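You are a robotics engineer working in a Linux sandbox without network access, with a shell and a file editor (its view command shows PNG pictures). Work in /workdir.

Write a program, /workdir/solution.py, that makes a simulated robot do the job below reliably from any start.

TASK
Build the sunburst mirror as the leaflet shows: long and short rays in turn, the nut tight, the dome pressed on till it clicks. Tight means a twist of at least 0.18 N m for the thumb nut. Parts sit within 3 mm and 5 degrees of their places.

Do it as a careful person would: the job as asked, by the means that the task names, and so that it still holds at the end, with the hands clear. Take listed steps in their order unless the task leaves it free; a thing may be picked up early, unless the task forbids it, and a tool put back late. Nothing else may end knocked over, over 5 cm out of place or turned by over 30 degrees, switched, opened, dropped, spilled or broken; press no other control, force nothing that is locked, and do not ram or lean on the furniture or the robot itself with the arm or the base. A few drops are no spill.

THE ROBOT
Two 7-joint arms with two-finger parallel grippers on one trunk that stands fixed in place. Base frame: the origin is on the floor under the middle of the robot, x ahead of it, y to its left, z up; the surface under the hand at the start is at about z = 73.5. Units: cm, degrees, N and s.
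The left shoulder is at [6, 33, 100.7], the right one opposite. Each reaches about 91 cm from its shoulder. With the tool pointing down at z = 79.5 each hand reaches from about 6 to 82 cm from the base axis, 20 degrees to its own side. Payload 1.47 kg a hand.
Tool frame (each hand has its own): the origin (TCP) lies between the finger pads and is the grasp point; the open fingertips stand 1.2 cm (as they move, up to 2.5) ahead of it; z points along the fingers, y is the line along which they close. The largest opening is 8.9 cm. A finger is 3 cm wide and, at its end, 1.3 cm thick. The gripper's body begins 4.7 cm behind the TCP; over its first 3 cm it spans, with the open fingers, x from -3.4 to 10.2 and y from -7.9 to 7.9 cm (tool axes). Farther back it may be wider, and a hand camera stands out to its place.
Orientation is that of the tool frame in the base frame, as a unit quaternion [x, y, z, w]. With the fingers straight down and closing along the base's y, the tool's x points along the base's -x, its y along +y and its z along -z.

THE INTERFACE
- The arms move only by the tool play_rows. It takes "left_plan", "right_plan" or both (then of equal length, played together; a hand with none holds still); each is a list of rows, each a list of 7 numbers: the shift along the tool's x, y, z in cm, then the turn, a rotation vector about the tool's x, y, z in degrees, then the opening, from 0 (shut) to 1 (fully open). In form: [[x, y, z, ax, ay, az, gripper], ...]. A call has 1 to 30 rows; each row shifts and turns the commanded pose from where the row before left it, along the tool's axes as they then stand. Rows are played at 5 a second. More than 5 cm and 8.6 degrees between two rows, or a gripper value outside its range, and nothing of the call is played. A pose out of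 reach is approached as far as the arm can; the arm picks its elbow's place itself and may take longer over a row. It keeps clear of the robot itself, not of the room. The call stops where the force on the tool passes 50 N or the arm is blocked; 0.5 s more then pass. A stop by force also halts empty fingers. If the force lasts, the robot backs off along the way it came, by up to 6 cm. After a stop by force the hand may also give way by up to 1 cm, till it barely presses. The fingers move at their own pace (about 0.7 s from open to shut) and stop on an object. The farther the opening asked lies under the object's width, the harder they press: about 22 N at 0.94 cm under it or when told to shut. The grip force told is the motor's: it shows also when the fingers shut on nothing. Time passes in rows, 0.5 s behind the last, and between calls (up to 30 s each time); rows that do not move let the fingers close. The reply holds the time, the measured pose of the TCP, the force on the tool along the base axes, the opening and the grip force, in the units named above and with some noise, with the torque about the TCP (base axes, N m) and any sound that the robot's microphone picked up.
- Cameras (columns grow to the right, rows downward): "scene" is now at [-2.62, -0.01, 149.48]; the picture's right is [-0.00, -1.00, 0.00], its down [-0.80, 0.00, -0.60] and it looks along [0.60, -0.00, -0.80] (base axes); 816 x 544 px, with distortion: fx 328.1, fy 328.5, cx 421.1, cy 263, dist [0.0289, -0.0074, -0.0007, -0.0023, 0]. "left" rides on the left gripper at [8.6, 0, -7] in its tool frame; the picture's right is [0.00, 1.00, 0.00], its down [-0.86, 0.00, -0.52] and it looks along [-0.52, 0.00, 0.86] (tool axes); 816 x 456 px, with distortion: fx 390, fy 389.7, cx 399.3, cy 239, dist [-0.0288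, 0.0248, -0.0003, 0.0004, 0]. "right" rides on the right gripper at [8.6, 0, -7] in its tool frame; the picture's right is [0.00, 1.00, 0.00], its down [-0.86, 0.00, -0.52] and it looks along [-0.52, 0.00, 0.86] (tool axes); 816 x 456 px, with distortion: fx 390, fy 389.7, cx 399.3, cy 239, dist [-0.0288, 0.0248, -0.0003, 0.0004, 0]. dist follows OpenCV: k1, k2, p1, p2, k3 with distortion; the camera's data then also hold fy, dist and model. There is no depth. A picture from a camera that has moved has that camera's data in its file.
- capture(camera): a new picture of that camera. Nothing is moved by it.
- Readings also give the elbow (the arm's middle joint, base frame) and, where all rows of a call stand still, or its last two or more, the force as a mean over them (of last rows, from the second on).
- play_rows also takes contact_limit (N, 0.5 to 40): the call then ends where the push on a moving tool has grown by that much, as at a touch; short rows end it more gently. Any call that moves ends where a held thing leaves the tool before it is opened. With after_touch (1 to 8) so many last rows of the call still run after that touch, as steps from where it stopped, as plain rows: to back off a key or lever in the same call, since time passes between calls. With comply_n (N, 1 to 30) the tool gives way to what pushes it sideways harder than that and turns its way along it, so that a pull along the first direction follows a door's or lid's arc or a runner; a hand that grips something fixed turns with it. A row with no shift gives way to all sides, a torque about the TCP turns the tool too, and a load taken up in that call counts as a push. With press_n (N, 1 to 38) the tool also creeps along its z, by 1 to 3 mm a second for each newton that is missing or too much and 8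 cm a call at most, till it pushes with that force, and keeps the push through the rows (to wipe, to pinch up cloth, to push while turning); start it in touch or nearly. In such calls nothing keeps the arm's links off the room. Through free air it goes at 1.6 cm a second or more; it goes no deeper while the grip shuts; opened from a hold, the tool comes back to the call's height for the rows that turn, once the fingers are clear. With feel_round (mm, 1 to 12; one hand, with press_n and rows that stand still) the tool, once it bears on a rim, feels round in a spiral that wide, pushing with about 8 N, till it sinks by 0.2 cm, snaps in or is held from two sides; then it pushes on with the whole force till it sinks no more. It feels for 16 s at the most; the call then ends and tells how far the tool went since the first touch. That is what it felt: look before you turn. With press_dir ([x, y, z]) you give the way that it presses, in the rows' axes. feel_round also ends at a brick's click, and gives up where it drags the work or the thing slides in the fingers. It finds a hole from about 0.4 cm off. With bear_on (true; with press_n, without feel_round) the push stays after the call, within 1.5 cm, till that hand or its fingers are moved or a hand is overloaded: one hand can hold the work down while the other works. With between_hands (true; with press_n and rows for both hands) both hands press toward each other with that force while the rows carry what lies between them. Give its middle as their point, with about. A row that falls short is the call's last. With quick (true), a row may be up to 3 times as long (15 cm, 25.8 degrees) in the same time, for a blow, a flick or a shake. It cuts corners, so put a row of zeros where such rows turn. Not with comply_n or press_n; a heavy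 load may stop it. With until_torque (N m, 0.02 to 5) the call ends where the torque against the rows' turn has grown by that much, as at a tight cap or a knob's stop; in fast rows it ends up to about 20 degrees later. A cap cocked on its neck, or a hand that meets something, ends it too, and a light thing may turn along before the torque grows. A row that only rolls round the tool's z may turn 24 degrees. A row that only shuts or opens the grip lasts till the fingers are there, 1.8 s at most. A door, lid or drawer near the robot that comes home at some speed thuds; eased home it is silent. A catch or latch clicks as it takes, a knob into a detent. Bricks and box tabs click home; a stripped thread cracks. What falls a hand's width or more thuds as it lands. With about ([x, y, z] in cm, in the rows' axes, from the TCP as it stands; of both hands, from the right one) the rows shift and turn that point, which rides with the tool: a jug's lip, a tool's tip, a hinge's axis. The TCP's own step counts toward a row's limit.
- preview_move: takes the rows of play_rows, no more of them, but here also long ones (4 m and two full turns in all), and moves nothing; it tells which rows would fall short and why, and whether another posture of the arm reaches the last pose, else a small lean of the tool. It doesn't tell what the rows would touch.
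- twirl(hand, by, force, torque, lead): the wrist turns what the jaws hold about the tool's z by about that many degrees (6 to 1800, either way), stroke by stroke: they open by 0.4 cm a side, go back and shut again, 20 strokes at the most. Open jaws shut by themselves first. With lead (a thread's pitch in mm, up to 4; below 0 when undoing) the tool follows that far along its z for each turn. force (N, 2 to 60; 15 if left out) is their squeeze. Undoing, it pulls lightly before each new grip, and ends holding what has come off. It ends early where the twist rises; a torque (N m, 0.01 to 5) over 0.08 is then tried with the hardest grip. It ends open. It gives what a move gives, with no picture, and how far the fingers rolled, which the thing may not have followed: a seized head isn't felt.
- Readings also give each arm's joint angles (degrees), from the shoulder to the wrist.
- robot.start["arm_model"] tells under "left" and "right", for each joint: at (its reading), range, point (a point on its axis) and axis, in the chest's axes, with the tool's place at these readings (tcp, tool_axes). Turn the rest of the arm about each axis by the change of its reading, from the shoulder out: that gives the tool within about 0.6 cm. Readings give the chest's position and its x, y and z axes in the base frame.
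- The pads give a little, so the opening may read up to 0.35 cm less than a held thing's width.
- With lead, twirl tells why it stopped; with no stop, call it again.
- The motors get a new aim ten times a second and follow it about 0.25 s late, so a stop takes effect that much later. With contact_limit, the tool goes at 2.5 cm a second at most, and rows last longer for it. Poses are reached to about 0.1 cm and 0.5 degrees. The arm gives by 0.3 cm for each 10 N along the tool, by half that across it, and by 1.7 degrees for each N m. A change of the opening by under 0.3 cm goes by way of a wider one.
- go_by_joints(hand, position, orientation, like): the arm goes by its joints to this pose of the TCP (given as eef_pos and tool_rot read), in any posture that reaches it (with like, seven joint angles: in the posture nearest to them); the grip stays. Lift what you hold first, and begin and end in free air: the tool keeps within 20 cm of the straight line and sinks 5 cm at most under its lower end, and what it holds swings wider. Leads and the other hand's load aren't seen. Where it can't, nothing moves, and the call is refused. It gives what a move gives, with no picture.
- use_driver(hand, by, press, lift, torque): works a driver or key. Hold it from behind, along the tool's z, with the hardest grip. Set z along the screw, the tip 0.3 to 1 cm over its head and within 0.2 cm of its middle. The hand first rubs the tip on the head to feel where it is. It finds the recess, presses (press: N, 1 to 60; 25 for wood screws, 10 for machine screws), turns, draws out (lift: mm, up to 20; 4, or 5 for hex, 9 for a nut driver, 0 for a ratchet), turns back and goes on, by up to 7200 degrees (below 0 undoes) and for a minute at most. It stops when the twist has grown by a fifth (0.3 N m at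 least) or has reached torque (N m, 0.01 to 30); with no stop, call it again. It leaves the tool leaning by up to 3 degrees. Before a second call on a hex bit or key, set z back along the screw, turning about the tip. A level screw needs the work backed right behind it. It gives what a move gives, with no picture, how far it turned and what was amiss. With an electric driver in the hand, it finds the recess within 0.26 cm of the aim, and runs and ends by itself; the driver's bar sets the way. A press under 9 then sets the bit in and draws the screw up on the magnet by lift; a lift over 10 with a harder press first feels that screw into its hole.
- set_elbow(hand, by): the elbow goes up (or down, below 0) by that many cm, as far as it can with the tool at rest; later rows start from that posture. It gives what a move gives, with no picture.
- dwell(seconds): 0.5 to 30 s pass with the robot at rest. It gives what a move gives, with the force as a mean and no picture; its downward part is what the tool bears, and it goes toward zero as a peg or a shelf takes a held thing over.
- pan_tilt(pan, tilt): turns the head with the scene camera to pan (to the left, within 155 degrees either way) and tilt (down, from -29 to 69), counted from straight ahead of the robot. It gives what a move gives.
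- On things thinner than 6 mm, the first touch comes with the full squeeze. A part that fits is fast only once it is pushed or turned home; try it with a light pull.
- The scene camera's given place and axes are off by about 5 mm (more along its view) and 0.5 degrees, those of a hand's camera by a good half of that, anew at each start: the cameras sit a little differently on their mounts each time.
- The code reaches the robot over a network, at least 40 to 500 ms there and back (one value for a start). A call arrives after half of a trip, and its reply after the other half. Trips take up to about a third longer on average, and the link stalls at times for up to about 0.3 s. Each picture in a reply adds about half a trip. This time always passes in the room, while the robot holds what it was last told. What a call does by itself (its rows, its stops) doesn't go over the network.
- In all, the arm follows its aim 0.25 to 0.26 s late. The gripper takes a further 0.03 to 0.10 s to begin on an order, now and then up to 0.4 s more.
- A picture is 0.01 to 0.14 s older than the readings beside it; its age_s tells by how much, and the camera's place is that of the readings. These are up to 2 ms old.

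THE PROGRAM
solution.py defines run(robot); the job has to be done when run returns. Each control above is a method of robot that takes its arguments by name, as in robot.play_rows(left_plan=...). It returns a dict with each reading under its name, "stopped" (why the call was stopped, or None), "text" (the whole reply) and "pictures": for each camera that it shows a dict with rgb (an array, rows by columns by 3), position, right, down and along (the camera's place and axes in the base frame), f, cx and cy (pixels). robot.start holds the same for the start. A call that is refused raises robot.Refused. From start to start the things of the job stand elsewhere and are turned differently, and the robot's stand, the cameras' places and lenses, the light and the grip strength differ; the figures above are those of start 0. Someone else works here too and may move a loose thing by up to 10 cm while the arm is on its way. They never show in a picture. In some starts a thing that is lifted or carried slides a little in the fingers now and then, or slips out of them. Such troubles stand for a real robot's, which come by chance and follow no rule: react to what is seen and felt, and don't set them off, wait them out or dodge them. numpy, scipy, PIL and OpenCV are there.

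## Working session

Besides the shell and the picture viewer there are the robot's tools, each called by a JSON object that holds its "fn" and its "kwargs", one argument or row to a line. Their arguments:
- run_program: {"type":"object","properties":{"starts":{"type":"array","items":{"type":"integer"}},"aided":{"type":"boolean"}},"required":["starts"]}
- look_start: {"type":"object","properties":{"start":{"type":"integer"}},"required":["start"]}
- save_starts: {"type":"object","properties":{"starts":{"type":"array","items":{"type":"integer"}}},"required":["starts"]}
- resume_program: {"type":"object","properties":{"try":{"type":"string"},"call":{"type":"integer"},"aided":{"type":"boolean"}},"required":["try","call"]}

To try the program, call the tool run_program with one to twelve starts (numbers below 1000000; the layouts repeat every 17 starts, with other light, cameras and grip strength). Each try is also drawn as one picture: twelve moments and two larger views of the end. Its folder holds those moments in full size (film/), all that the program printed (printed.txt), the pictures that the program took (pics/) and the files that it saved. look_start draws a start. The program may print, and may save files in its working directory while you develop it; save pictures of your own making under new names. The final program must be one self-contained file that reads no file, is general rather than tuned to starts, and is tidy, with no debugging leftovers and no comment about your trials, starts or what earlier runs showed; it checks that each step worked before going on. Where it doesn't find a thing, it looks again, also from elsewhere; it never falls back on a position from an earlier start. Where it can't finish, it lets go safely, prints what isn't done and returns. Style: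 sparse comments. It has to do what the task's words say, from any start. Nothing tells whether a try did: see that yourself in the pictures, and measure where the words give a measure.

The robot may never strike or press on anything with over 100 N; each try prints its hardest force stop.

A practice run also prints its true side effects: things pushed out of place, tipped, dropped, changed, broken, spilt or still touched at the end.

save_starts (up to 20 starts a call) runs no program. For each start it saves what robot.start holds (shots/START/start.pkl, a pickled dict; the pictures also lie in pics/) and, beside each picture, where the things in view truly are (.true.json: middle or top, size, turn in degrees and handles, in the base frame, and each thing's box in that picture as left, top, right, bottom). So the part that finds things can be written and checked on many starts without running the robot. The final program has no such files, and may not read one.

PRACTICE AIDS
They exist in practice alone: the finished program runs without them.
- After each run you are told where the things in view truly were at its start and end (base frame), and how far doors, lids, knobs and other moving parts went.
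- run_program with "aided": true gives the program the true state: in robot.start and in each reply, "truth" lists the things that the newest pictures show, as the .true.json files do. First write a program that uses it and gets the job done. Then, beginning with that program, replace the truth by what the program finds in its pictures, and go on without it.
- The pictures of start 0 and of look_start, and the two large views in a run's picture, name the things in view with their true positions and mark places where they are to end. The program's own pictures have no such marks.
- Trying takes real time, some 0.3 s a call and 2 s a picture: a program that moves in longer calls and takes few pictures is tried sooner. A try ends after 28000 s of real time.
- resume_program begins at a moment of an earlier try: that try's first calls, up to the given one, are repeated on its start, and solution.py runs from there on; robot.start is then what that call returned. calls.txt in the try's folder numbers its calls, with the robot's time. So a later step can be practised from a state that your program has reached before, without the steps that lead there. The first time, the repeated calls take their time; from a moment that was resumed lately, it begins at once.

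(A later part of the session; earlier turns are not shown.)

```bash
cd /workdir; cat dev/src/g_job.py
```

```text
# ---------------------------------------------------------------- the job

SURVEY = ((46, 48), (65, 35), (46, 22), (63, 9), (48, -4))
CHECK_VIEWS = ((-100, 6, 3, 0), (-50, 13, 1, 4), (0, 5, 3, 0), (50, 11, 2, -4), (100, 6, 3, 0))
TIGHT = 0.27                      # N m


class Builder(Planner):
    def __init__(self, robot):
        self.robot, self.readings = robot, dict(robot.start)
        super().__init__([Arm(robot, name, self.readings) for name in ("left", "right")])
        self.surveys = 0
        self.rays_checked = self.tight = self.clicked = False

    def travel(self, arm, goal):
        arm.go(*self.way(arm, goal))

    def park(self, arm):
        if length(arm.aim.p - arm.park.p) > 1:
            arm.move(arm.aim.height(max(HIGH, arm.aim.p[2])), arm.park)
            arm.unwind(arm.park)

    def use(self, arm):
        """Makes an arm ready for work, with the other one out of its way."""
        self.park(self.other(arm))
        if abs(arm.joints[2]) > 40 or self.readings[arm.name + "_elbow"][2] < 108:
            self.park(arm)
        self.current = arm
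        return arm

    def survey(self):
        """Looks over the whole table, each time from other places."""
        for arm in self.arms:
            self.park(arm)
            arm.set_gap(1.0)
        self.readings.update(self.robot.pan_tilt(pan=0, tilt=50))
        views = [View(self.robot.capture(camera="scene")["pictures"]["scene"])]
        shift = ((0, 0), (-6, 6), (2, -5))[self.surveys % 3]
        self.surveys += 1
        for arm in self.arms:
            yaw = -90 * arm.side
            for x, y in np.add(SURVEY, shift):
                arm.move(Pose([x, y * arm.side, HIGH + 1], yaw, lean(yaw, -20)))
                views.append(arm.picture())
            self.park(arm)
        self.scene = Scene(self.scene.hub_model)
        self.scene.observe(*views)
        note("survey", [(p.kind, round(p.score, 2)) for p in self.scene.parts if p.score < 1.5], len(self.scene.parts))

    def look(self, arm, pose):
        if pose is None:
            raise Trouble("no place to look from")
        self.travel(arm, pose)
        view = arm.picture()
        if arm.grip:
            self.gauge(arm, view)
            view.cover(view.open, arm.grip.part_at(arm.pose), 0, 0.5)
        self.scene.observe(view)
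        return view

    def sight(self, arm, part, pose, height=7.0):
        """Looks at a part from close by, and from farther up if it doesn't show. It must be where it was thought to be."""
        if part.fallen:
            self.travel(arm, pose.raised(5))
            return part
        for extra in (0, 3, 9):
            view = self.look(arm, self.viewpoint(arm, pose, max(arm.gap, arm.opening), height + extra))
            seen = self.scene.nearest(part, 15 if NEEDED[part.kind] == 1 else 2)
            if seen and seen.view is view:
                turned = wrap(seen.yaw - part.yaw, 360 if part.kind in RAYS or part.slots else 30)
                if length(seen.xy - part.xy) > 2 or (abs(turned) > 12 and (part.kind in RAYS or 0 < len(part.slots) < 12)):
                    raise Trouble(f"the {part.kind} has been moved")
                seen.yaw = part.yaw + turned * (part.kind in RAYS or part.kind == "hub")
                note("sight", seen, truth=seen)
                return seen
        self.scene.forget(seen)
        raise Trouble(f"the {part.kind} is not where it was")

    def calibrate(self, arm):
        """Finds how the hand's camera really sits, from views of the hub on all sides."""
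        self.use(arm).set_gap(4.0)
        hub = self.scene.hub
        views = []
        for twist, height, ahead, aside in CHECK_VIEWS:
            yaw = arm.azimuth(hub.xy) + 180 + twist
            spots = (Pose(at(hub.xy + ahead * unit(yaw) + aside * unit(yaw + 90), TABLE + 2.8 + height + up), yaw) for up in (0, 4))
            spot = next((spot for spot in spots if self.allows(arm, spot, arm.gap)), None)
            if spot:
                self.travel(arm, spot)
                views.append(arm.picture())
        if len(views) < 3:
            raise Trouble("too little room round the hub")
        mount = calibrate(views, hub)
        note("mount", arm.name, mount)
        if mount is not None:
            arm.mount = mount
            for view in {part.view for part in self.scene.parts if part.view and part.view.arm is arm} | set(views):
                view.remount(mount)
            self.scene.parts = [replace(part.view.fit(part, (7, 4, 3)), score=part.score) if part.view and part.view.arm is arm
                                and part.kind != "hub" else part for part in self.scene.parts]
        self.scene.forget(hub)
        self.scene.observe(views[-1])

    # ---- taking and putting down

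    def holds(self, arm, view=None):
        """Whether the load is in the fingers. Of the bezel, which is held from inside, only a picture tells."""
        if arm.grip.kind != "bezel":
            return abs(arm.opening - arm.grip.opening) < 0.4
        bezel = arm.grip.part_at(arm.pose)
        washer = (view or arm.picture()).fit(replace(bezel, kind="washer", z=bezel.z + 0.2), (12, 8, 5, 3))
        note("washer", washer, washer.xy - bezel.xy, truth=bezel)
        return washer.score > 0.45 and length(washer.xy - bezel.xy) < 0.7

    def check_hold(self, arm, view=None):
        if not self.holds(arm, view):
            raise Trouble(f"the {arm.grip.kind} is not in the fingers")

    def pick(self, grip, part):
        arm, hold = self.use(grip.arm), HOLD[part.kind]
        pose = grip.pose_for(part)
        self.failures.append((arm.name, pose))
        arm.set_gap(max(hold.wide, 4.0))
        part = self.sight(arm, part, pose, 7.0 if arm.mount.any() else 10.0)
        pose = grip.pose_for(part)
        gap = self.approach_gap(part, pose)
        if gap is None:
            raise Trouble(f"no room for the fingers round the {part.kind}")
        arm.gap = gap
        arm.settle(pose.raised(2.6))
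        if part.kind == "bezel":
            arm.lower(pose.p[2] - 0.4)
        else:
            arm.lower(pose.p[2], 4.0, 0.3)
        if arm.pose.p[2] > pose.p[2] + 0.4:
            self.scene.forget(part)
            raise Trouble(f"the fingers met something above the {part.kind}")
        arm.set_gap(hold.asked)
        note("grasp", arm.name, part, grip.turn, gap, arm.opening, arm.pose.p - pose.p)
        if not (1.2 if part.fallen and part.kind in RAYS else hold.held - 0.2) < arm.opening < hold.held + 0.4:
            arm.set_gap(gap)
            self.scene.forget(part)
            raise Trouble(f"the fingers missed the {part.kind}")
        ahead = 0 if part.kind == "bezel" else (part.xy - arm.pose.p[:2]) @ arm.pose.axes[:2, 0]
        grip.offset = np.array([ahead, 0, arm.pose.p[2] - part.z])
        arm.grip, grip.opening = grip, arm.opening
        self.scene.forget(part)
        arm.rise(CARRY + 0.2)
        self.check_hold(arm)
        self.failures.pop()

    def gauge(self, arm, view):
        """Sees whether the load is still there, and whether it has slid along the fingers."""
        self.check_hold(arm, view)
        grip, along = arm.grip, unit(arm.pose.yaw)
        if grip.kind in ("bezel", "hub") or grip.fallen:
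            return
        expected = grip.part_at(arm.pose)
        fits = [view.fit(replace(expected, xy=expected.xy + shift * along)) for shift in (0, -0.45, 0.45, -0.9, 0.9)]
        best = max(fits, key=lambda part: part.score)
        shift = (best.xy - expected.xy) @ along
        note("gauge", fits[0], (fits[0].xy - expected.xy) @ rot_z(arm.pose.yaw)[:2, :2], "best", best.score, shift, truth=expected)
        if abs(shift) > 0.35 and best.score > max(0.6, fits[0].score + 0.15 * (best is not fits[0]) - 0.01):
            grip.offset = grip.offset - (shift, 0, 0)
            note("SLID")

    def release(self, arm, lift=0.0):
        if lift:
            arm.rise(lift)
        arm.set_gap(HOLD[arm.grip.kind].narrow)
        arm.grip = None

    def put(self, arm, spot):
        """Sets the load down on the table."""
        grip = arm.grip
        pose = grip.pose_for(spot)
        self.failures.append((arm.name, pose))
        self.look(arm, self.viewpoint(arm, pose, arm.opening, 5.0))
        if self.crowding(spot, None, 1.0):
            raise Trouble("the place is taken")
        arm.settle(pose.raised(CARRY))
        arm.lower(pose.p[2] - 0.15, step=0.3)
        self.release(arm, 0.4 * (spot.kind == "bezel"))
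        arm.rise(4)
        self.failures.pop()
        if grip.fallen:
            return self.look_round(arm, spot.xy)
        if spot.kind == "hub":
            self.scene.set_hub(spot)
        else:
            self.scene.parts.append(spot)
        self.sight(arm, spot, pose)

    def roll_over(self, ray):
        """Turns a ray that lies on its side or its back by a quarter, from hand to hand."""
        for arm in self.arms:
            if not arm.mount.any():
                return self.calibrate(arm)
        grip = next((grip for _, grip in self.grips(ray, (1.4 if ray.roll % 2 else 0.8,)) if self.handover(grip, ray)), None)
        if grip is None:
            return self.set_aside([ray], self.scene.hub_model.xy, shared=True)
        self.pick(grip, ray)
        plan = self.handover(grip, ray)
        if plan is None:
            raise Trouble("no room to pass the ray over")
        taking, give, take = plan
        giver, taker = grip.arm, taking.arm
        self.failures.append((giver.name, give))
        self.travel(giver, give)
        giver.settle(give)
        self.check_hold(giver)
        taker.set_gap(3.6)
        try:
            self.travel(taker, take.backed(6))
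            taker.settle(take.backed(3))
            taker.go(taker.aim.backed(-3), step=0.3, contact_limit=4)
            taker.set_gap(0)
            note("handover", giver.name, giver.pose.p - give.p, taker.pose.p - take.p, giver.opening, taker.opening, self.readings[taker.name + "_ft_force"], giver.joints, taker.joints)
            if not 1.2 < taker.opening < 2.5:
                raise Trouble("the other hand missed the ray")
            taking.opening = taker.opening
            giver.grip, taker.grip, self.current = None, taking, taker
        finally:
            empty = self.other(self.current)
            empty.set_gap(3.6)
            empty.move(empty.aim.backed(6), step=1.0)
            self.park(empty)
        self.failures.pop()
        self.put_away(taker)

    def put_away(self, arm):
        grip, place = arm.grip, (arm.pose.p[:2], self.scene.hub_model.xy)
        spot = (grip.fallen and self.parking(grip, *place, shared=True)) or self.parking(grip, *place)
        if spot is None:
            raise Trouble(f"no place for the {grip.kind}")
        self.put(arm, spot)

    def set_aside(self, parts, site, shared=False):
        """Carries one of these parts to a free place, or drags one to where it can be taken, or makes room for that."""
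        neighbours = [other for part in parts for other in self.crowding(part, part, 7.0)]
        for group in (parts, neighbours):
            for part in group:
                for _, grip in self.grips(part)[:4]:
                    spot = self.parking(grip, part.xy, site, part, shared and group is parts)
                    if spot:
                        self.pick(grip, part)
                        return self.put(grip.arm, spot)
            if any(self.drag(part) for part in group):
                return None
        raise Trouble("the parts in question can't be moved")

    def drag(self, part):
        """Slides a part over the table into the open; returns whether there was a way to."""
        plan = self.dragging(part)
        if plan is None:
            return False
        catch, shift = plan
        arm = self.use(catch.arm)
        self.failures.append((arm.name, catch.pose))
        arm.set_gap(max(catch.gap, 4.0))
        seen = self.sight(arm, part, catch.pose)
        pose = catch.pose.shifted(at(seen.xy - part.xy, 0))
        note("drag", seen, length(pose.tilt), catch.gap, catch.asked, shift)
        arm.gap = catch.gap
        arm.settle(pose.raised(2.5))
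        arm.lower(pose.p[2] - 0.3 * (catch.gap == 0), 4.0, 0.3)
        if arm.pose.p[2] > pose.p[2] + 0.4:
            raise Trouble(f"the fingers met something above the {part.kind}")
        arm.set_gap(catch.asked)
        pressing = {} if catch.gap else {"press_n": 5, "press_dir": (-UP @ pose.axes).tolist()}
        arm.move(arm.aim.shifted(at(shift, 0)), step=0.5, **pressing or {"contact_limit": 12})
        note("dragged", arm.pose.p - pose.p, arm.opening, self.readings["stopped"], truth=replace(seen, xy=seen.xy + shift))
        arm.aim = arm.pose
        arm.set_gap(catch.gap)
        arm.go(arm.aim.shifted(at(-0.3 * shift / length(shift) * (catch.gap == catch.asked), 0.2)), arm.aim.raised(4), step=2.0)
        seen.xy = seen.xy + (arm.pose.p - pose.p)[:2] * (catch.gap > 0)
        self.look_round(arm, seen.xy)
        return True

    def views_round(self, arm, xy, twists):
        arm.set_gap(1.0)
        for twist in twists[::-1] if arm.twist_now() > 0 else twists:
            yaw = arm.azimuth(xy) + 180 + twist
            spots = (Pose(at(xy + 1.5 * unit(yaw) - back * unit(arm.azimuth(xy)), TABLE + 17), yaw) for back in (0, 5, 10))
            spot = next((spot for spot in spots if self.allows(arm, spot, arm.gap)), None)
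            if spot:
                self.travel(arm, spot)
                yield arm.picture()

    def look_round(self, arm, xy):
        """Looks at a place and its surroundings from all sides."""
        views = list(self.views_round(arm, xy, (-120, -60, 0, 60, 120)))
        self.scene.examine(views, xy)

    def seek(self):
        """Looks for what is missing: all over the table, then closely at the hub and at every small thing."""
        self.survey()
        hub = self.scene.hub
        for xy in [hub.xy] + sorted(self.scene.small_things(), key=lambda xy: length(xy - hub.xy))[:5] if hub else ():
            if not self.scene.missing():
                break
            arm = self.use(min(self.arms, key=lambda arm: length(xy - arm.shoulder[:2])))
            if not arm.mount.any():
                self.calibrate(arm)
            self.look_round(arm, xy)
        if self.scene.missing():
            raise Trouble("not found: " + ", ".join(self.scene.missing()))

    # ---- the leaflet's steps

    def move_hub(self, site):
        hub = self.scene.hub
        blockers = self.crowding(replace(hub, xy=site), hub)
        if blockers:
            return self.set_aside(blockers, site)
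        for _, grip in self.grips(hub):
            spot = replace(hub, xy=site)
            pose = grip.pose_for(spot)
            if self.allows(grip.arm, pose, HOLD["hub"].wide, [hub]) and self.viewpoint(grip.arm, pose, 4.0):
                self.pick(grip, hub)
                return self.put(grip.arm, spot)
        if not self.drag(hub):
            raise Trouble("the hub can't be moved")

    def bring(self, arm, yaw, height):
        """Carries the load over the hub and sees where the hub is now."""
        hub = self.scene.hub
        return self.sight(arm, hub, Pose(at(hub.xy, TABLE + arm.grip.offset[2]), yaw), height)

    def add_ray(self, kind):
        plan = self.insertion(kind, self.current)
        if plan is None:
            hub, rays = self.scene.hub, self.scene.of_kind(kind)
            blockers = [part for slot in self.free_slots(kind) for part in self.crowding(hub.seat(kind, slot), None, 3.0)]
            return self.set_aside(blockers or rays, hub.xy, shared=not blockers)
        ray, grip, slot = plan
        arm = grip.arm
        if not arm.mount.any():
            return self.calibrate(arm)
        self.pick(grip, ray)
        self.failures.append((arm.name, grip.pose_for(self.scene.hub.seat(kind, slot))))
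        for _ in range(2):
            seat = self.bring(arm, grip.pose_for(self.scene.hub.seat(kind, slot)).yaw, 5.5).seat(kind, slot)
            if self.crowding(seat, None, 0.3):
                raise Trouble("something lies in the way of the slot")
            pose = grip.pose_for(seat)
            self.travel(arm, pose.raised(CARRY))
            arm.settle(pose.raised(1.15))
            sunk = arm.sink(pose.p[2], 0.17)
            note("insert", slot, (arm.pose.p - pose.p) @ rot_z(seat.yaw), truth=seat)
            self.check_hold(arm)
            if sunk:
                break
        self.release(arm)
        arm.rise(3)
        self.check_seat(arm, kind, slot)
        self.failures.pop()

    def check_seat(self, arm, kind, slot):
        """Counts a ray as put in only if its tang feels flush with the hub and it is seen in its slot."""
        hub = self.scene.hub
        tang = Pose(at(hub.xy + 4.2 * unit(hub.yaw + 30 * slot), TABLE + 1.4 + tip_ahead(0)), arm.aim.yaw)
        arm.gap = 0
        arm.go(tang.raised(1.5))
        flush = arm.sink(tang.p[2], 0.2)
        note("touch", arm.pose.p[2] - tang.p[2])
        arm.gap = 4.0
        self.scene.set_hub(replace(hub, slots={**hub.slots, slot: kind}))
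        try:
            hub = self.sight(arm, self.scene.hub, Pose(at(hub.xy, TABLE + 2.8), tang.yaw), 9)
            seat = hub.seat(kind, slot)
            ray = hub.view.fit(seat)
            note("seat", ray, (ray.xy - seat.xy) @ rot_z(seat.yaw)[:2, :2], ray.yaw - seat.yaw, truth=ray)
            if not flush or ray.score < 0.4 or length(ray.xy - seat.xy) > 0.35 or abs(ray.yaw - seat.yaw) > 4:
                raise Trouble("the ray is not in its slot")
        except Trouble:
            del self.scene.hub_model.slots[slot]
            raise

    def check_rays(self):
        """Looks over all twelve slots once more before the bezel covers them."""
        arm, hub = self.use(self.current), self.scene.hub
        views = list(self.views_round(arm, hub.xy, (-90, 0, 90)))
        for slot, kind in list(hub.slots.items()):
            seat = hub.seat(kind, slot)
            fits = [view.fit(seat) for view in views if view.shows(seat.edges()[:, :3]).mean() > 0.6]
            note("audit", slot, np.array([[ray.score, length(ray.xy - seat.xy)] for ray in fits]))
            if fits and not any(ray.score > 0.35 and length(ray.xy - seat.xy) < 0.5 for ray in fits):
                del hub.slots[slot]
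        self.rays_checked = len(hub.slots) == 12
        if not self.rays_checked:
            raise Trouble("a ray is out of its slot")

    def take_for_stud(self, kind):
        """Picks up the part; returns the hand that holds it, or nothing if the part had to be moved first."""
        part, hub = self.scene.of_kind(kind)[0], self.scene.hub
        grip = next((grip for _, grip in self.grips(part) if self.stud_yaw(grip.arm, kind) is not None), None)
        if grip is None:
            return self.set_aside([part], hub.xy)
        if not grip.arm.mount.any():
            return self.calibrate(grip.arm)
        self.pick(grip, part)
        return grip.arm

    def stud_yaw(self, arm, kind):
        hub = self.scene.hub
        for twist in (100, 70, 40, 0) if kind == "nut" else (0, 30, -30, 60, -60, 90, -90):
            pose = Pose(at(hub.xy, TABLE + 4.5), arm.azimuth(hub.xy) + 180 + twist)
            if self.allows(arm, pose, HOLD[kind].wide, [hub], spare=1.0) and self.viewpoint(arm, pose, HOLD[kind].wide, 4):
                return pose.yaw
        return None

    def over_stud(self, arm, kind):
        """Brings the load just over the stud; returns the pose that would hold it in its place."""
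        yaw = self.stud_yaw(arm, kind)
        if yaw is None:
            raise Trouble("the hand can't get at the stud")
        seat = replace(self.bring(arm, yaw, 6.5).seat(kind), yaw=yaw - arm.grip.turn)
        pose = arm.grip.pose_for(seat)
        arm.settle(pose.raised(TABLE + CARRY - seat.z))
        return pose

    def check_stud(self, arm, kind, height):
        """Counts a part as put on only if it is seen in the middle of the hub."""
        hub = self.scene.hub
        self.scene.set_hub(replace(hub, stack=hub.stack + [kind]))
        try:
            hub = self.sight(arm, self.scene.hub, Pose(at(hub.xy, TABLE + 4), arm.aim.yaw))
            part = hub.view.fit(replace(hub.seat(kind), z=TABLE + height), (10, 6, 4, 3))
            note("stacked", part, part.xy - hub.xy, "z", hub.view.fit(part, rises=True).z - TABLE, truth=part)
            if part.score < 0.4 or length(part.xy - hub.xy) > 0.3:
                raise Trouble(f"the {kind} is not on the stud")
        except Trouble:
            self.scene.hub_model.stack.pop()
            raise

    def onto_stud(self, arm, kind, above, slack):
        for _ in range(3):
            pose = self.over_stud(arm, kind)
            sunk = arm.sink(pose.p[2] + above, slack)
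            note("stud", arm.pose.p - pose.p, truth=self.scene.hub.seat(kind))
            if sunk:
                return
        raise Trouble(f"the {kind} doesn't go onto the stud")

    def add_bezel(self):
        arm = self.take_for_stud("bezel")
        if arm:
            self.onto_stud(arm, "bezel", 0.0, 0.45)
            self.release(arm, 0.4)
            arm.rise(3)
            self.check_stud(arm, "bezel", SEAT_HEIGHT["bezel"])

    def stroke(self, arm, angle, pace, **options):
        """Grips the nut, turns it, lets go and turns back; returns whether a twist stopped it."""
        count, gap = int(angle / pace), HOLD["nut"].wide
        arm.gap = 0
        rows = [[0] * 7] * 2 + [[0, 0, 0, 0, 0, pace, 0]] * count
        if count < 14:
            rows += [[0] * 6 + [gap]] + [[0, 0, 0, 0, 0, -pace, gap]] * count
        start = arm.aim
        stopped = arm.play(rows, **options)
        note("stroke", stopped, arm.pose.p, wrap(arm.pose.yaw - start.yaw), self.readings[arm.name + "_torque"], arm.opening, truth=self.scene.hub.seat("nut"))
        arm.aim = arm.pose
        arm.set_gap(gap)
        return bool(stopped)

    def add_nut(self):
        arm = self.take_for_stud("nut")
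        if arm:
            self.onto_stud(arm, "nut", 0.72, 0.11)
            arm.grip = None
            self.stroke(arm, self.swing(arm, arm.aim), 20, press_n=8)
            arm.rise(3)
            self.check_stud(arm, "nut", 2.45)

    def tighten(self):
        arms = [arm for arm in self.arms if arm.mount.any() and self.stud_yaw(arm, "nut") is not None]
        if not arms:
            raise Trouble("no hand gets at the nut")
        arm = self.use(self.current if self.current in arms else arms[0])
        arm.set_gap(HOLD["nut"].wide)
        hub = self.scene.hub
        pose = Pose(at(hub.xy, TABLE + 4.6), self.stud_yaw(arm, "nut"))
        hub = self.sight(arm, hub, pose)
        pose = Pose(at(hub.xy, TABLE + 4.6), pose.yaw)
        arm.settle(pose.raised(2))
        angle = self.swing(arm, pose)
        if arm.lower(pose.p[2]) or angle < 60:
            raise Trouble("the fingers don't get round the nut")
        for _ in range(3200 // angle):
            if self.stroke(arm, angle, 20, press_n=8, until_torque=0.12):
                break
            arm.settle(Pose(at(arm.pose.p, pose.p[2]), pose.yaw))
        arm.rise(3)
        self.tighten_pinned(arm)

    def tighten_pinned(self, arm):
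        """The last turn, with the other hand holding the work still."""
        helper, hub = self.other(arm), self.scene.hub
        hub = self.sight(arm, hub, Pose(at(hub.xy, TABLE + 4.6), self.stud_yaw(arm, "nut")))
        plan = self.pinning(arm, helper)
        if plan is None:
            raise Trouble("the other hand finds no hold on the work")
        pin, pose = plan
        self.failures.append((helper.name, pin))
        arm.go(pose.raised(2))
        arm.settle(pose.raised(2))
        helper.set_gap(0)
        outside = pin.shifted(at(8 * (pin.p[:2] - hub.xy) / length(pin.p[:2] - hub.xy), 5))
        try:
            self.travel(helper, outside)
            helper.settle(pin.raised(1.5))
            if not helper.lower(pin.p[2] - 0.6):
                raise Trouble("the other hand found nothing to hold")
            if arm.lower(pose.p[2]):
                raise Trouble("the fingers don't get round the nut")
            for _ in range(6):
                helper.play([[0] * 7] * 2, press_n=10, bear_on=True, press_dir=(-UP @ pin.axes).tolist())
                note("pin", helper.pose.p - pin.p, self.readings[helper.name + "_ft_force"], helper.joints, truth=hub)
                stopped = self.stroke(arm, 75, 3, until_torque=TIGHT)
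                note("pin after", helper.pose.p - pin.p, self.readings[helper.name + "_ft_force"], truth=hub)
                if stopped and abs(wrap(arm.pose.yaw - pose.yaw)) < 15:
                    self.tight = True
                    break
                arm.settle(Pose(at(arm.pose.p, pose.p[2]), pose.yaw))
        finally:
            arm.set_gap(HOLD["nut"].wide)
            arm.move(arm.aim.raised(3))
            helper.aim = helper.pose
            helper.move(helper.aim.raised(2), outside)
        self.park(helper)
        if not self.tight:
            raise Trouble("the nut doesn't come tight")
        self.failures.pop()

    def push(self, arm, **options):
        arm.play([[0] * 7] * 3, **options)
        arm.aim = arm.pose
        note("dome", arm.sounds, arm.pose.p[2] - TABLE, self.readings["stopped"])

    def add_dome(self):
        arm = self.take_for_stud("dome")
        if arm:
            pose = self.over_stud(arm, "dome")
            arm.sounds = ""
            arm.lower(pose.p[2] - 0.1, step=0.15)
            note("stud", arm.pose.p - pose.p, truth=self.scene.hub.seat("dome"))
            self.check_hold(arm)
            for force in (12, 16, 20):
                self.push(arm, press_n=force, **{} if arm.heard_click else {"feel_round": 4})
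                if arm.heard_click:
                    break
            self.clicked = arm.heard_click
            self.release(arm)
            arm.rise(3)
            self.check_stud(arm, "dome", SEAT_HEIGHT["dome"])

    def press_dome(self):
        """Presses the dome home from above."""
        arm, hub = self.use(self.current), self.scene.hub
        arm.set_gap(4.0)
        top = TABLE + SEAT_HEIGHT["dome"] + HEIGHT["dome"] + tip_ahead(0)
        pose = Pose(at(hub.xy, top), self.stud_yaw(arm, "dome"))
        pose = Pose(at(self.sight(arm, hub, pose).xy, top), pose.yaw)
        arm.gap = 0
        arm.settle(pose.raised(2))
        arm.lower(top - 0.3)
        self.push(arm, press_n=30)
        self.clicked = arm.heard_click or abs(arm.pose.p[2] - top) < 0.2
        arm.rise(3)
        if not self.clicked:
            self.scene.hub.stack.pop()
            raise Trouble("the dome doesn't click")

    # ---- the whole

    def step(self):
        """Does the next thing that is due."""
        fallen = max((part for part in self.scene.parts if part.fallen), key=lambda part: part.z, default=None)
        if fallen:
            return self.set_aside([fallen], self.scene.hub_model.xy, True) if fallen.propped else self.roll_over(fallen)
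        if self.scene.missing():
            return self.seek()
        hub = self.scene.hub
        site = None if hub.slots else self.site()
        wedged = [] if hub.slots else [part for part in self.crowding(hub, hub, 16.0) if not self.grips(part)]
        if site is not None:
            self.move_hub(site)
        elif wedged:
            self.set_aside(wedged, hub.xy)
        elif len(hub.slots) < 12:
            self.add_ray("long" if list(hub.slots.values()).count("long") < 6 else "short")
        elif not self.rays_checked:
            self.check_rays()
        elif "bezel" not in hub.stack:
            self.add_bezel()
        elif "nut" not in hub.stack:
            self.add_nut()
        elif not self.tight:
            self.tighten()
        elif "dome" not in hub.stack:
            self.add_dome()
        else:
            self.press_dome()

    def free_hand(self, arm):
        """Puts down what the hand still holds, and looks at where it was."""
        if arm.grip and self.holds(arm):
            return self.put_away(arm)
        arm.grip, xy = None, arm.pose.p[:2]
        arm.move(arm.aim.height(max(arm.aim.p[2], TABLE + 9)))
        self.look_round(arm, xy)

    def lift_off(self):
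        for arm in self.arms:
            away = np.array([-4, 0, HIGH + 2 - arm.aim.p[2]])
            arm.follow([arm.aim.shifted(share * away) for share in np.linspace(0, 1, 3 + int(length(away) / 3))[1:]])
            arm.unwind(arm.park)

    def undone(self):
        """The steps that are still to do."""
        built = [piece.kind for piece in self.scene.hub_model.pieces()]
        steps = [f"{kind} ray" if kind in RAYS else kind for kind, count in NEEDED.items() for _ in range(count - built.count(kind))]
        return steps + ["tightening the nut"] * (not self.tight) + ["the dome's click"] * (not self.clicked)

    def build(self):
        self.lift_off()
        fewest, setbacks, tries, troubled = np.inf, 0, 0, False
        while self.undone() and setbacks < 8 and tries < 25:
            try:
                if self.current and (troubled or self.current.grip):
                    troubled = False
                    self.free_hand(self.current)
                self.step()
            except Trouble as trouble:
                note("TROUBLE", trouble, self.readings["clock"], around(self.current))
                print(trouble)
                setbacks, troubled = setbacks + 1, True
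            tries += 1
            if len(self.undone()) < fewest:
                fewest, setbacks, tries = len(self.undone()), 0, 0
        for arm in self.arms:
            self.park(arm)
        if self.undone():
            print("Not done:", ", ".join(self.undone()))


def run(robot):
    Builder(robot).build()
```

```bash
cd /workdir; cat dev/src/d_vision.py dev/src/e_scene.py
```

```text
# ---------------------------------------------------------------- vision

SCALE = 5                         # pixels per cm in a view from straight above
GOLD = -0.7                       # what is less blue than this is golden
SILVER = ("short", "dome")
LEAST_SCORE = {"hub": 1.15, "long": 1.25, "short": 1.35, "bezel": 1.15, "nut": 1.3, "dome": 1.1}


def sample(image, uv):
    count = uv.size // 2
    rows = np.zeros((count // 512 + 1, 512, 2), np.float32)
    rows.reshape(-1, 2)[:count] = uv.reshape(-1, 2)
    values = cv2.remap(image, rows, None, cv2.INTER_LINEAR)
    return values.reshape(-1, *image.shape[2:])[:count].reshape(uv.shape[:-1] + image.shape[2:])


def finger_corners(gap, side):
    """Corners of a finger and its linkage in the tool frame."""
    tip = tip_ahead(gap)
    levels = ((tip, 0.0, 1.4), (tip - 4.6, 0.0, 2.3), (tip - 6.5, 0.0, 4.2))
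    return np.array([[x, side * (gap / 2 + y), z] for z, *ys in levels for y in ys for x in (-1.6, 1.6)])


class View:
    """A picture and the place of its camera. Blueness is counted from that of the table."""

    def __init__(self, picture, arm=None):
        self.picture, self.arm = picture, arm
        self.log = np.log(picture["rgb"].astype(np.float32) + 10)
        self.blue = cv2.GaussianBlur(self.log[..., 2] - self.log[..., 0], (0, 0), 1.0)
        self.blue -= max(np.median(self.blue[self.blue > np.percentile(self.blue, 96) - 0.13]), 0.1)
        self.open = np.zeros(self.blue.shape, np.uint8)
        self.open[4:-4, 4:-4] = 1
        self.remount(arm.mount if arm else np.zeros(6))
        if arm:
            self.pose = arm.pose
            for side in (1, -1):
                self.paint(self.open, finger_corners(arm.opening, side) @ self.pose.axes.T + self.pose.p, 0)

    def remount(self, mount):
        u, _, v = np.linalg.svd(np.array([self.picture[axis] for axis in ("right", "down", "along")], float))
        self.position = np.array(self.picture["position"]) + mount[:3] @ u @ v
        self.axes = rot(mount[3:]) @ u @ v

    def project(self, points):
        q = (points - self.position) @ self.axes.T
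        x, y = (np.clip(q[..., i] / np.maximum(q[..., 2], 0.1), -1.6, 1.6) for i in (0, 1))
        k1, k2, p1, p2, k3 = self.picture["dist"]
        r2 = x * x + y * y
        radial = 1 + r2 * (k1 + r2 * (k2 + r2 * k3))
        u = x * radial + 2 * p1 * x * y + p2 * (r2 + 2 * x * x)
        v = y * radial + 2 * p2 * x * y + p1 * (r2 + 2 * y * y)
        return np.stack([self.picture["f"] * u + self.picture["cx"], self.picture["fy"] * v + self.picture["cy"]], -1)

    def paint(self, image, points, value):
        cv2.fillConvexPoly(image, cv2.convexHull(np.round(self.project(points)).astype(np.int32)), value)

    def shows(self, points):
        return sample(self.open, self.project(points)) > 0

    def cover(self, image, part, value, margin):
        """Paints a part's silhouette, widened by a margin."""
        outline = part.outline()
        outline = (outline[:, None] + ring(margin, 8)).reshape(-1, 2)
        self.paint(image, np.vstack([np.insert(outline, 2, part.z + z, 1) for z in (0, part.height)]), value)

    def colours(self, part):
        """The blueness at points all over a part's top, as far as they are in sight."""
        points = np.insert(part.xy + 0.6 * (part.outline() - part.xy), 2, part.z + 1.2, 1)
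        points = np.vstack([points, (points + np.roll(points, 3, 0)) / 2])
        return sample(self.blue, self.project(points))[self.shows(points)]

    def misses(self, part):
        """Whether there is bare table where the part should be."""
        colours = self.colours(part)
        return len(colours) >= 8 and np.mean(colours > -0.1) > 0.5

    def measure(self, edges, reach):
        """The strongest edge within some pixels of each model edge: its place, its normal and whether it is there."""
        uv = self.project(edges[:, :3])
        tangent = self.project(edges[:, :3] + 0.01 * edges[:, 3:6]) - uv
        tangent /= np.maximum(np.linalg.norm(tangent, axis=1, keepdims=True), 1e-9)
        normal = tangent[:, ::-1] * (-1, 1)
        steps = np.arange(-reach - 1, reach + 1.01, 0.25)
        line = uv[:, None] + steps[:, None] * normal[:, None]
        profile = np.mean([sample(self.log, line + aside * tangent[:, None]) for aside in (-1.5, 0, 1.5)], 0)
        jump = profile[:, :-8] - profile[:, 8:]
        jump = np.where(edges[:, 6:] > 0, jump[..., 0], np.linalg.norm(jump, axis=-1))
        best = np.clip(jump.argmax(1), 1, jump.shape[1] - 2)
        a, b, c = (jump[np.arange(len(best)), best + i] for i in (-1, 0, 1))
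        offset = steps[4 + best] + 0.25 * np.clip(0.5 * (a - c) / np.minimum(a - 2 * b + c, -1e-6), -1, 1)
        return uv + offset[:, None] * normal, normal, (b > 0.15) & (sample(self.open, line) > 0).all(1)

    def misfit(self, edges, measured):
        uv, normal, found = measured
        return ((self.project(edges[:, :3]) - uv) * normal).sum(1)[found]

    def fit(self, part, reaches=(7, 5, 3), rises=False):
        """The part moved onto its edges in the picture, scored by the share of the visible edges that agree."""
        own = part.own_edges()
        turns = part.kind in RAYS or part.kind == "hub"

        def edges(x):
            return moved(own, at(x, x[3] if rises else part.z), rot_z(x[2] if turns else part.yaw))

        def misfit(x):
            return np.append(self.misfit(edges(x), measured), (x - start) * (0.05, 0.05, 0.02, 0.5))

        x = start = np.array([*part.xy, part.yaw, part.z])
        for reach in reaches:
            measured = self.measure(edges(x), reach)
            x = least_squares(misfit, x, loss="cauchy", f_scale=0.7, max_nfev=12).x
        visible = max(self.shows(edges(x)[:, :3]).sum(), 0.35 * len(own))
        agreeing = (abs(self.misfit(edges(x), measured)) < (2.0 if part.slots else 1.3)).sum()
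        return replace(part, xy=x[:2], yaw=x[2], z=x[3], score=float(agreeing / visible), view=self)

    def refine(self, rough):
        """Fits a roughly placed part. An uncorrected camera misjudges heights, so the height is then left free."""
        if self.position[2] > TABLE + 25:
            return self.fit(rough, (4, 3))
        if not self.arm.mount.any():
            return replace(self.fit(rough, (9, 6, 4, 3), rises=True), z=rough.z)
        part = self.fit(rough)
        if part.score < 0.6 and part.kind != "hub":
            raised = self.fit(rough, (12, 8, 5, 3), rises=True)
            if raised.z > rough.z + 0.4 and raised.score > part.score + 0.15:
                return raised
        return part

    def from_above(self, centre, radius, z):
        """Maps of edge direction and of what isn't table, as seen from straight above."""
        steps = (np.arange(4 * int(radius * SCALE)) + 0.5) / (2 * SCALE) - int(radius * SCALE) / SCALE
        x, y = np.meshgrid(centre[0] + steps, centre[1] + steps)
        uv = self.project(np.stack([x, y, np.full_like(x, z)], -1))
        log, blue, seen = (cv2.resize(sample(image, uv), None, fx=0.5, fy=0.5, interpolation=cv2.INTER_AREA)
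                           for image in (self.log, self.blue, self.open.astype(np.float32)))
        seen = cv2.erode(seen, np.ones((3, 3))) > 0.99
        dx, dy = cv2.Scharr(log, -1, 1, 0) / 16, cv2.Scharr(log, -1, 0, 1) / 16
        xx, yy, xy = (dx * dx).sum(-1), (dy * dy).sum(-1), (dx * dy).sum(-1)
        table = np.clip(cv2.dilate(cv2.blur(np.where(seen, blue, -1), (5, 5)), np.ones((21, 21))), -0.12, 0.05)
        thing = np.clip((table - blue - 0.07) / 0.12, 0, 1)
        maps = np.dstack([(xx - yy) / (xx + yy + 0.1), 2 * xy / (xx + yy + 0.1), thing - 0.5]) * seen[..., None]
        return maps.astype(np.float32), centre - (int(radius * SCALE) - 0.5) / SCALE

    def search(self, model, maps, corner, least):
        """Places where a part like the model may lie, best first."""
        span = 180 if model.kind in RAYS else 30 if model.stack else 15 if model.kind == "hub" else 0
        yaws = model.yaw + np.arange(-span, span + 1, 5)
        stencils = [stencil(replace(model, xy=np.zeros(2), yaw=yaw)) for yaw in yaws]
        half = max(len(s) for s in stencils) // 2
        size = [fft.next_fast_len(len(maps) + half, True)] * 2
        spectrum = fft.rfft2(maps.transpose(2, 0, 1), size)
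        scores = [fft.irfft2((spectrum * fft.rfft2(s.transpose(2, 0, 1), size).conj()).sum(0), size) for s in stencils]
        scores = np.array([np.roll(score, len(s) // 2, (0, 1))[:len(maps), :len(maps)] for score, s in zip(scores, stencils)])
        best = scores.max(0)
        rows, columns = np.nonzero((best > least) & (best == cv2.dilate(best, np.ones((9, 9)))))
        found = [replace(model, xy=corner + np.array([c, r]) / SCALE, yaw=yaws[scores[:, r, c].argmax()], score=float(best[r, c]))
                 for r, c in zip(rows, columns)]
        return sorted(found, key=lambda part: -part.score)

    def track(self, parts):
        """Those of these parts that show clearly where they were."""
        near = [part for part in parts if length(at(part.xy, part.z) - self.position) < 25
                and self.shows(part.edges()[:, :3]).mean() > 0.8 and not self.misses(part)]
        return [replace(part, score=part.score + 0.5) for part in map(self.refine, near) if part.score > 0.6]

    def detect(self, models):
        """All parts like the models that lie below the camera, scored by their match and their fit together."""
        height = self.position[2] - TABLE
        maps, corner = self.from_above(self.position[:2] + height * self.axes[2, :2], min(1.2 * height, 34), TABLE + 1.3)
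        found = []
        for model in models:
            rivals = []
            for rough in self.search(model, maps, corner, 0.4 if model.kind == "hub" else 0.5)[:12]:
                if any(part.overlaps(rough) for part in rivals if part.score > 1.5):
                    continue
                part = self.refine(rough)
                part.score += rough.score
                colours = self.colours(part)
                golden = len(colours) > 0 and np.median(colours) < GOLD
                if part.score > LEAST_SCORE[part.kind] and not (golden and part.kind in SILVER):
                    rivals.append(part)
            found += rivals
        return found


def stencil(part):
    """What the maps of a view from above hold where this part lies, weighted so that a match sums to about one."""
    pieces = part.pieces()
    half = int(SCALE * (max(np.linalg.norm(piece.outline(), axis=1).max() for piece in pieces) + 1.6)) + 1
    steps = np.arange(-half, half + 1) / SCALE
    distance = np.min([piece.distance(np.dstack(np.meshgrid(steps, steps))) for piece in pieces], 0)
    inside, around = distance < -0.1, (distance > 0.6) & (distance < 1.5)
    edges = part.edges()
    doubled = 2 * np.arctan2(edges[:, 4], edges[:, 3]) + np.pi
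    image = np.zeros(distance.shape + (2,))
    columns, rows = np.round(edges[:, :2].T * SCALE).astype(int) + half
    np.add.at(image, (rows, columns), np.column_stack([np.cos(doubled), np.sin(doubled)]) / len(edges))
    return 0.5 * np.dstack([image, inside / inside.sum() - around / around.sum()]).astype(np.float32)


def calibrate(views, part):
    """The correction of a hand camera's mount that makes its views of one part agree, and how well they then do."""
    def edges(x):
        return replace(part, xy=x[6:8], yaw=x[8]).edges()

    def misfit(x, measured):
        model = edges(x)
        for view in views:
            view.remount(x[:6])
        prior = np.concatenate([x[:6], 0.1 * (x[6:] - start[6:])])
        return np.concatenate([view.misfit(model, m) for view, m in zip(views, measured)] + [prior])

    x = start = np.concatenate([views[0].arm.mount, part.xy, [part.yaw]])
    measured = []
    for view in views:
        sighted = max((p for p in view.detect([part]) if p.overlaps(part)), key=lambda p: p.score, default=None)
        if sighted is None:
            return None
        sighted.yaw = part.yaw + wrap(sighted.yaw - part.yaw, 30)
        measured.append(view.measure(sighted.edges(), 3))
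    for reach in (4, 3, None):
        x = least_squares(misfit, x, args=(measured,), loss="soft_l1", f_scale=0.5).x
        errors = misfit(x, measured)
        if reach:
            measured = [view.measure(edges(x), reach) for view in views]
    return x[:6] if np.median(abs(errors)) < 0.9 else None


# ---------------------------------------------------------------- the table and what is on it

CELL = 0.5
GRID = np.dstack(np.meshgrid(np.arange(12, 102, CELL), np.arange(-72, 76, CELL), indexing="ij"))
LEVELS = np.arange(0.5, 29)


def box_points(xs, ys, zs, spacing):
    axes = [np.linspace(low, high, int((high - low) / spacing) + 2) for low, high in (xs, ys, zs)]
    points = np.array(list(itertools.product(*axes)))
    return points[np.any([np.isin(points[:, i], (axis[0], axis[-1])) for i, axis in enumerate(axes)], 0)]


BOXES = np.array([((-3.6, 10.4), (-7.9, 7.9), (-7.7, -4.6)), ((-4.8, 12.3), (-6.5, 6.5), (-14, -7.7)),
                  ((-5.5, 5.5), (-5.5, 5.5), (-29, -14))])
BODY = np.vstack([box_points(*box, 2.5) for box in BOXES])
FINGER = box_points((-1.5, 1.5), (0, 1.3), (-4.5, 0), 0.5)


def finger_points(gap):
    points = FINGER + (0, gap / 2, tip_ahead(gap))
    return np.vstack([points, points * (1, -1, 1)])


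def hands_apart(one, other):
    points = (BODY @ other.axes.T + other.p - one.p) @ one.axes
    outside = np.maximum(np.maximum(BOXES[:, None, :, 0] - points, points - BOXES[:, None, :, 1]), 0)
    return float(np.linalg.norm(outside, axis=-1).min())


def lookup(layer, points):
    index = np.round((np.asarray(points)[..., :2] - GRID[0, 0]) / CELL).astype(int)
    return layer[np.clip(index[..., 0], 0, len(layer) - 1), np.clip(index[..., 1], 0, layer.shape[1] - 1)]


def distance_from(mask):
    return ndimage.distance_transform_edt(~mask) * CELL


class Scene:
    """The job's parts, and the space that other things may take up: all that no picture has shown to be empty."""

    def __init__(self, hub=None):
        self.parts = []
        self.hub_model = hub or Part("hub", np.zeros(2))
        self.solid = np.ones(GRID.shape[:2] + LEVELS.shape, bool)
        self.bare = np.zeros(GRID.shape[:2], bool)
        self.inside = self.height = self.from_things = self.from_tall = None

    def of_kind(self, kind):
        return sorted((part for part in self.parts if part.kind == kind), key=lambda part: -part.score)

    @property
    def hub(self):
        return next(iter(self.of_kind("hub")), None)

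    def pieces(self, without=()):
        return [piece for part in self.parts if part not in without for piece in part.pieces()]

    def solids(self, without=()):
        return [solid for piece in self.pieces(without) for solid in piece.solids()]

    def missing(self):
        kinds = [piece.kind for piece in self.pieces()]
        return [kind for kind, count in NEEDED.items() for _ in range(count - kinds.count(kind))]

    def nearest(self, part, within):
        near = [other for other in self.of_kind(part.kind) if length(other.xy - part.xy) < within]
        return min(near, key=lambda other: length(other.xy - part.xy), default=None)

    def forget(self, part):
        self.parts = [other for other in self.parts if other is not part]

    def find_hub(self, view):
        """The hub with what is built on it, first looked for where it was."""
        if self.hub:
            if view.shows(self.hub.edges()[:, :3]).mean() < 0.3 or length(self.hub.xy - view.position[:2]) > 16:
                return []
            hub = view.refine(self.hub)
            if hub.score > 0.6:
                return [replace(hub, score=hub.score + 1)]
        return view.detect([self.hub_model])

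    def observe(self, *views):
        built = [piece.kind for piece in self.hub_model.pieces()]
        models = [Part(kind, np.zeros(2)) for kind, count in NEEDED.items() if built.count(kind) < count]
        hubs = [hub for view in views if view.arm for hub in self.find_hub(view)]
        if hubs:
            self.set_hub(max(hubs, key=lambda hub: hub.score))
        elif self.hub and any(view.misses(self.hub) for view in views):
            self.forget(self.hub)
        fallen = [part for part in self.parts if part.fallen]
        taken = fallen + (self.hub.pieces() if self.hub else [])
        loose = [part for part in self.parts if part.kind != "hub" and not part.fallen]
        found = []
        for part in sorted((p for view in views if view.arm for p in view.detect(models) + view.track(loose)), key=lambda p: -p.score):
            if not any(part.overlaps(other) for other in found + taken):
                found.append(part)
        self.parts = found + [part for part in self.parts if part.kind == "hub" or not (
            any(part.overlaps(other) for other in found) or any(view.misses(part) for view in views))]
        self.carve(views)

    def examine(self, views, centre):
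        """Observes, and searches these views of one place for all that is missing or new, in whatever way it lies."""
        before = self.parts
        self.observe(*views)
        if len(views) < 3 or not views[0].arm.mount.any():
            return
        new = [part for part in self.parts if part.kind != "hub" and not any(
            old.kind == part.kind and length(old.xy - part.xy) < 1 for old in before)]
        self.parts = [part for part in self.parts if part not in new]
        for kind in [kind for kind in self.missing() if kind != "hub"][:3]:
            part = Search(views, centre, self.solids()).find(kind)
            note("search", part, "roll", part.roll, "pitch", float(part.pitch), truth=part)
            if part.score > 0.35:
                self.parts.append(replace(part, score=part.score + 1))
        self.parts += [part for part in new if not any(part.overlaps(other) for other in self.parts)]
        self.carve(views)

    def small_things(self):
        """Where low things lie that aren't known as parts."""
        things, count = ndimage.label(self.height > 0)
        return [GRID[things == i].mean(0) for i in range(1, count + 1) if np.sum(things == i) > 12 and self.height[things == i].max() < 7]

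    def set_hub(self, hub):
        self.hub_model = hub
        self.parts = [hub] + [part for part in self.parts if part.kind != "hub"]

    def carve(self, views):
        for view in views:
            table = (view.blue > -0.16).astype(np.uint8)
            table = cv2.morphologyEx(table, cv2.MORPH_CLOSE, np.ones((5, 5)))
            empty = table.copy()
            for piece in self.pieces():
                view.cover(empty, piece, 1, 0.7 if view.arm else 2.0)
            empty = cv2.erode(empty, np.ones((5, 5))) * view.open
            x, y, z = np.nonzero(self.solid)
            self.solid[x, y, z] = sample(empty, view.project(np.column_stack([GRID[x, y], TABLE + LEVELS[z]]))) == 0
            self.bare |= sample((view.blue > -0.1) * view.open, view.project(np.insert(GRID, 2, TABLE, 2))) > 0
        patches, _ = ndimage.label(ndimage.binary_opening(self.bare, iterations=3))
        top = np.argwhere(patches == 1 + np.bincount(patches.ravel(), minlength=2)[1:].argmax())
        if len(top) == 0:
            raise Trouble("the table is not in sight")
        hull = cv2.fillConvexPoly(np.zeros(patches.shape, np.uint8), cv2.convexHull(top[:, ::-1].astype(np.int32)), 1) > 0
        self.inside = distance_from(~hull) - distance_from(hull)
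        self.measure_heights()

    def measure_heights(self):
        self.height = np.cumprod(self.solid, 2).sum(2) * (self.inside > 1.5)
        self.height = np.where(self.height > 0, self.height + 0.8, 0)
        things, _ = ndimage.label(self.height > 0)
        for thing in np.unique(things[self.height > 20]):
            # A tall thing with a long straight foot toward the robot is a leaflet, and leans back from it.
            cells = things == thing
            depths = [GRID[cells] @ unit(angle) for angle in range(-35, 36)]
            depth = max((depth - depth.min() for depth in depths), key=lambda depth: np.sum(depth < 1.5))
            if np.sum(depth < 1.5) * CELL ** 2 > 18:
                self.height[cells] = np.minimum(self.height[cells], 2.5 + 2.0 * depth)
        self.from_things, self.from_tall = distance_from(self.height > 0), distance_from(self.height > 7)

    def room(self, pose, gap, without=(), load=None):
        """How far the fingers and their load stay from the parts; below zero if the hand meets anything."""
        fingers = finger_points(gap) @ pose.axes.T + pose.p
        points = np.vstack([fingers, BODY @ pose.axes.T + pose.p] + ([np.insert(load.rim(), 2, load.z, 1)] if load else []))
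        foreign = lookup(self.height, points)
        if np.any((foreign > 0) & (points[:, 2] < TABLE + foreign)):
            return -1.0
        room = 2.0
        for piece in self.solids(without):
            low = points[points[:, 2] < piece.z + piece.height + abs(piece.pitch) / 12 + 0.25]
            if len(low) and length(piece.xy - pose.p[:2]) < 22:
                room = min(room, piece.distance(low).min())
        return float(room)
```

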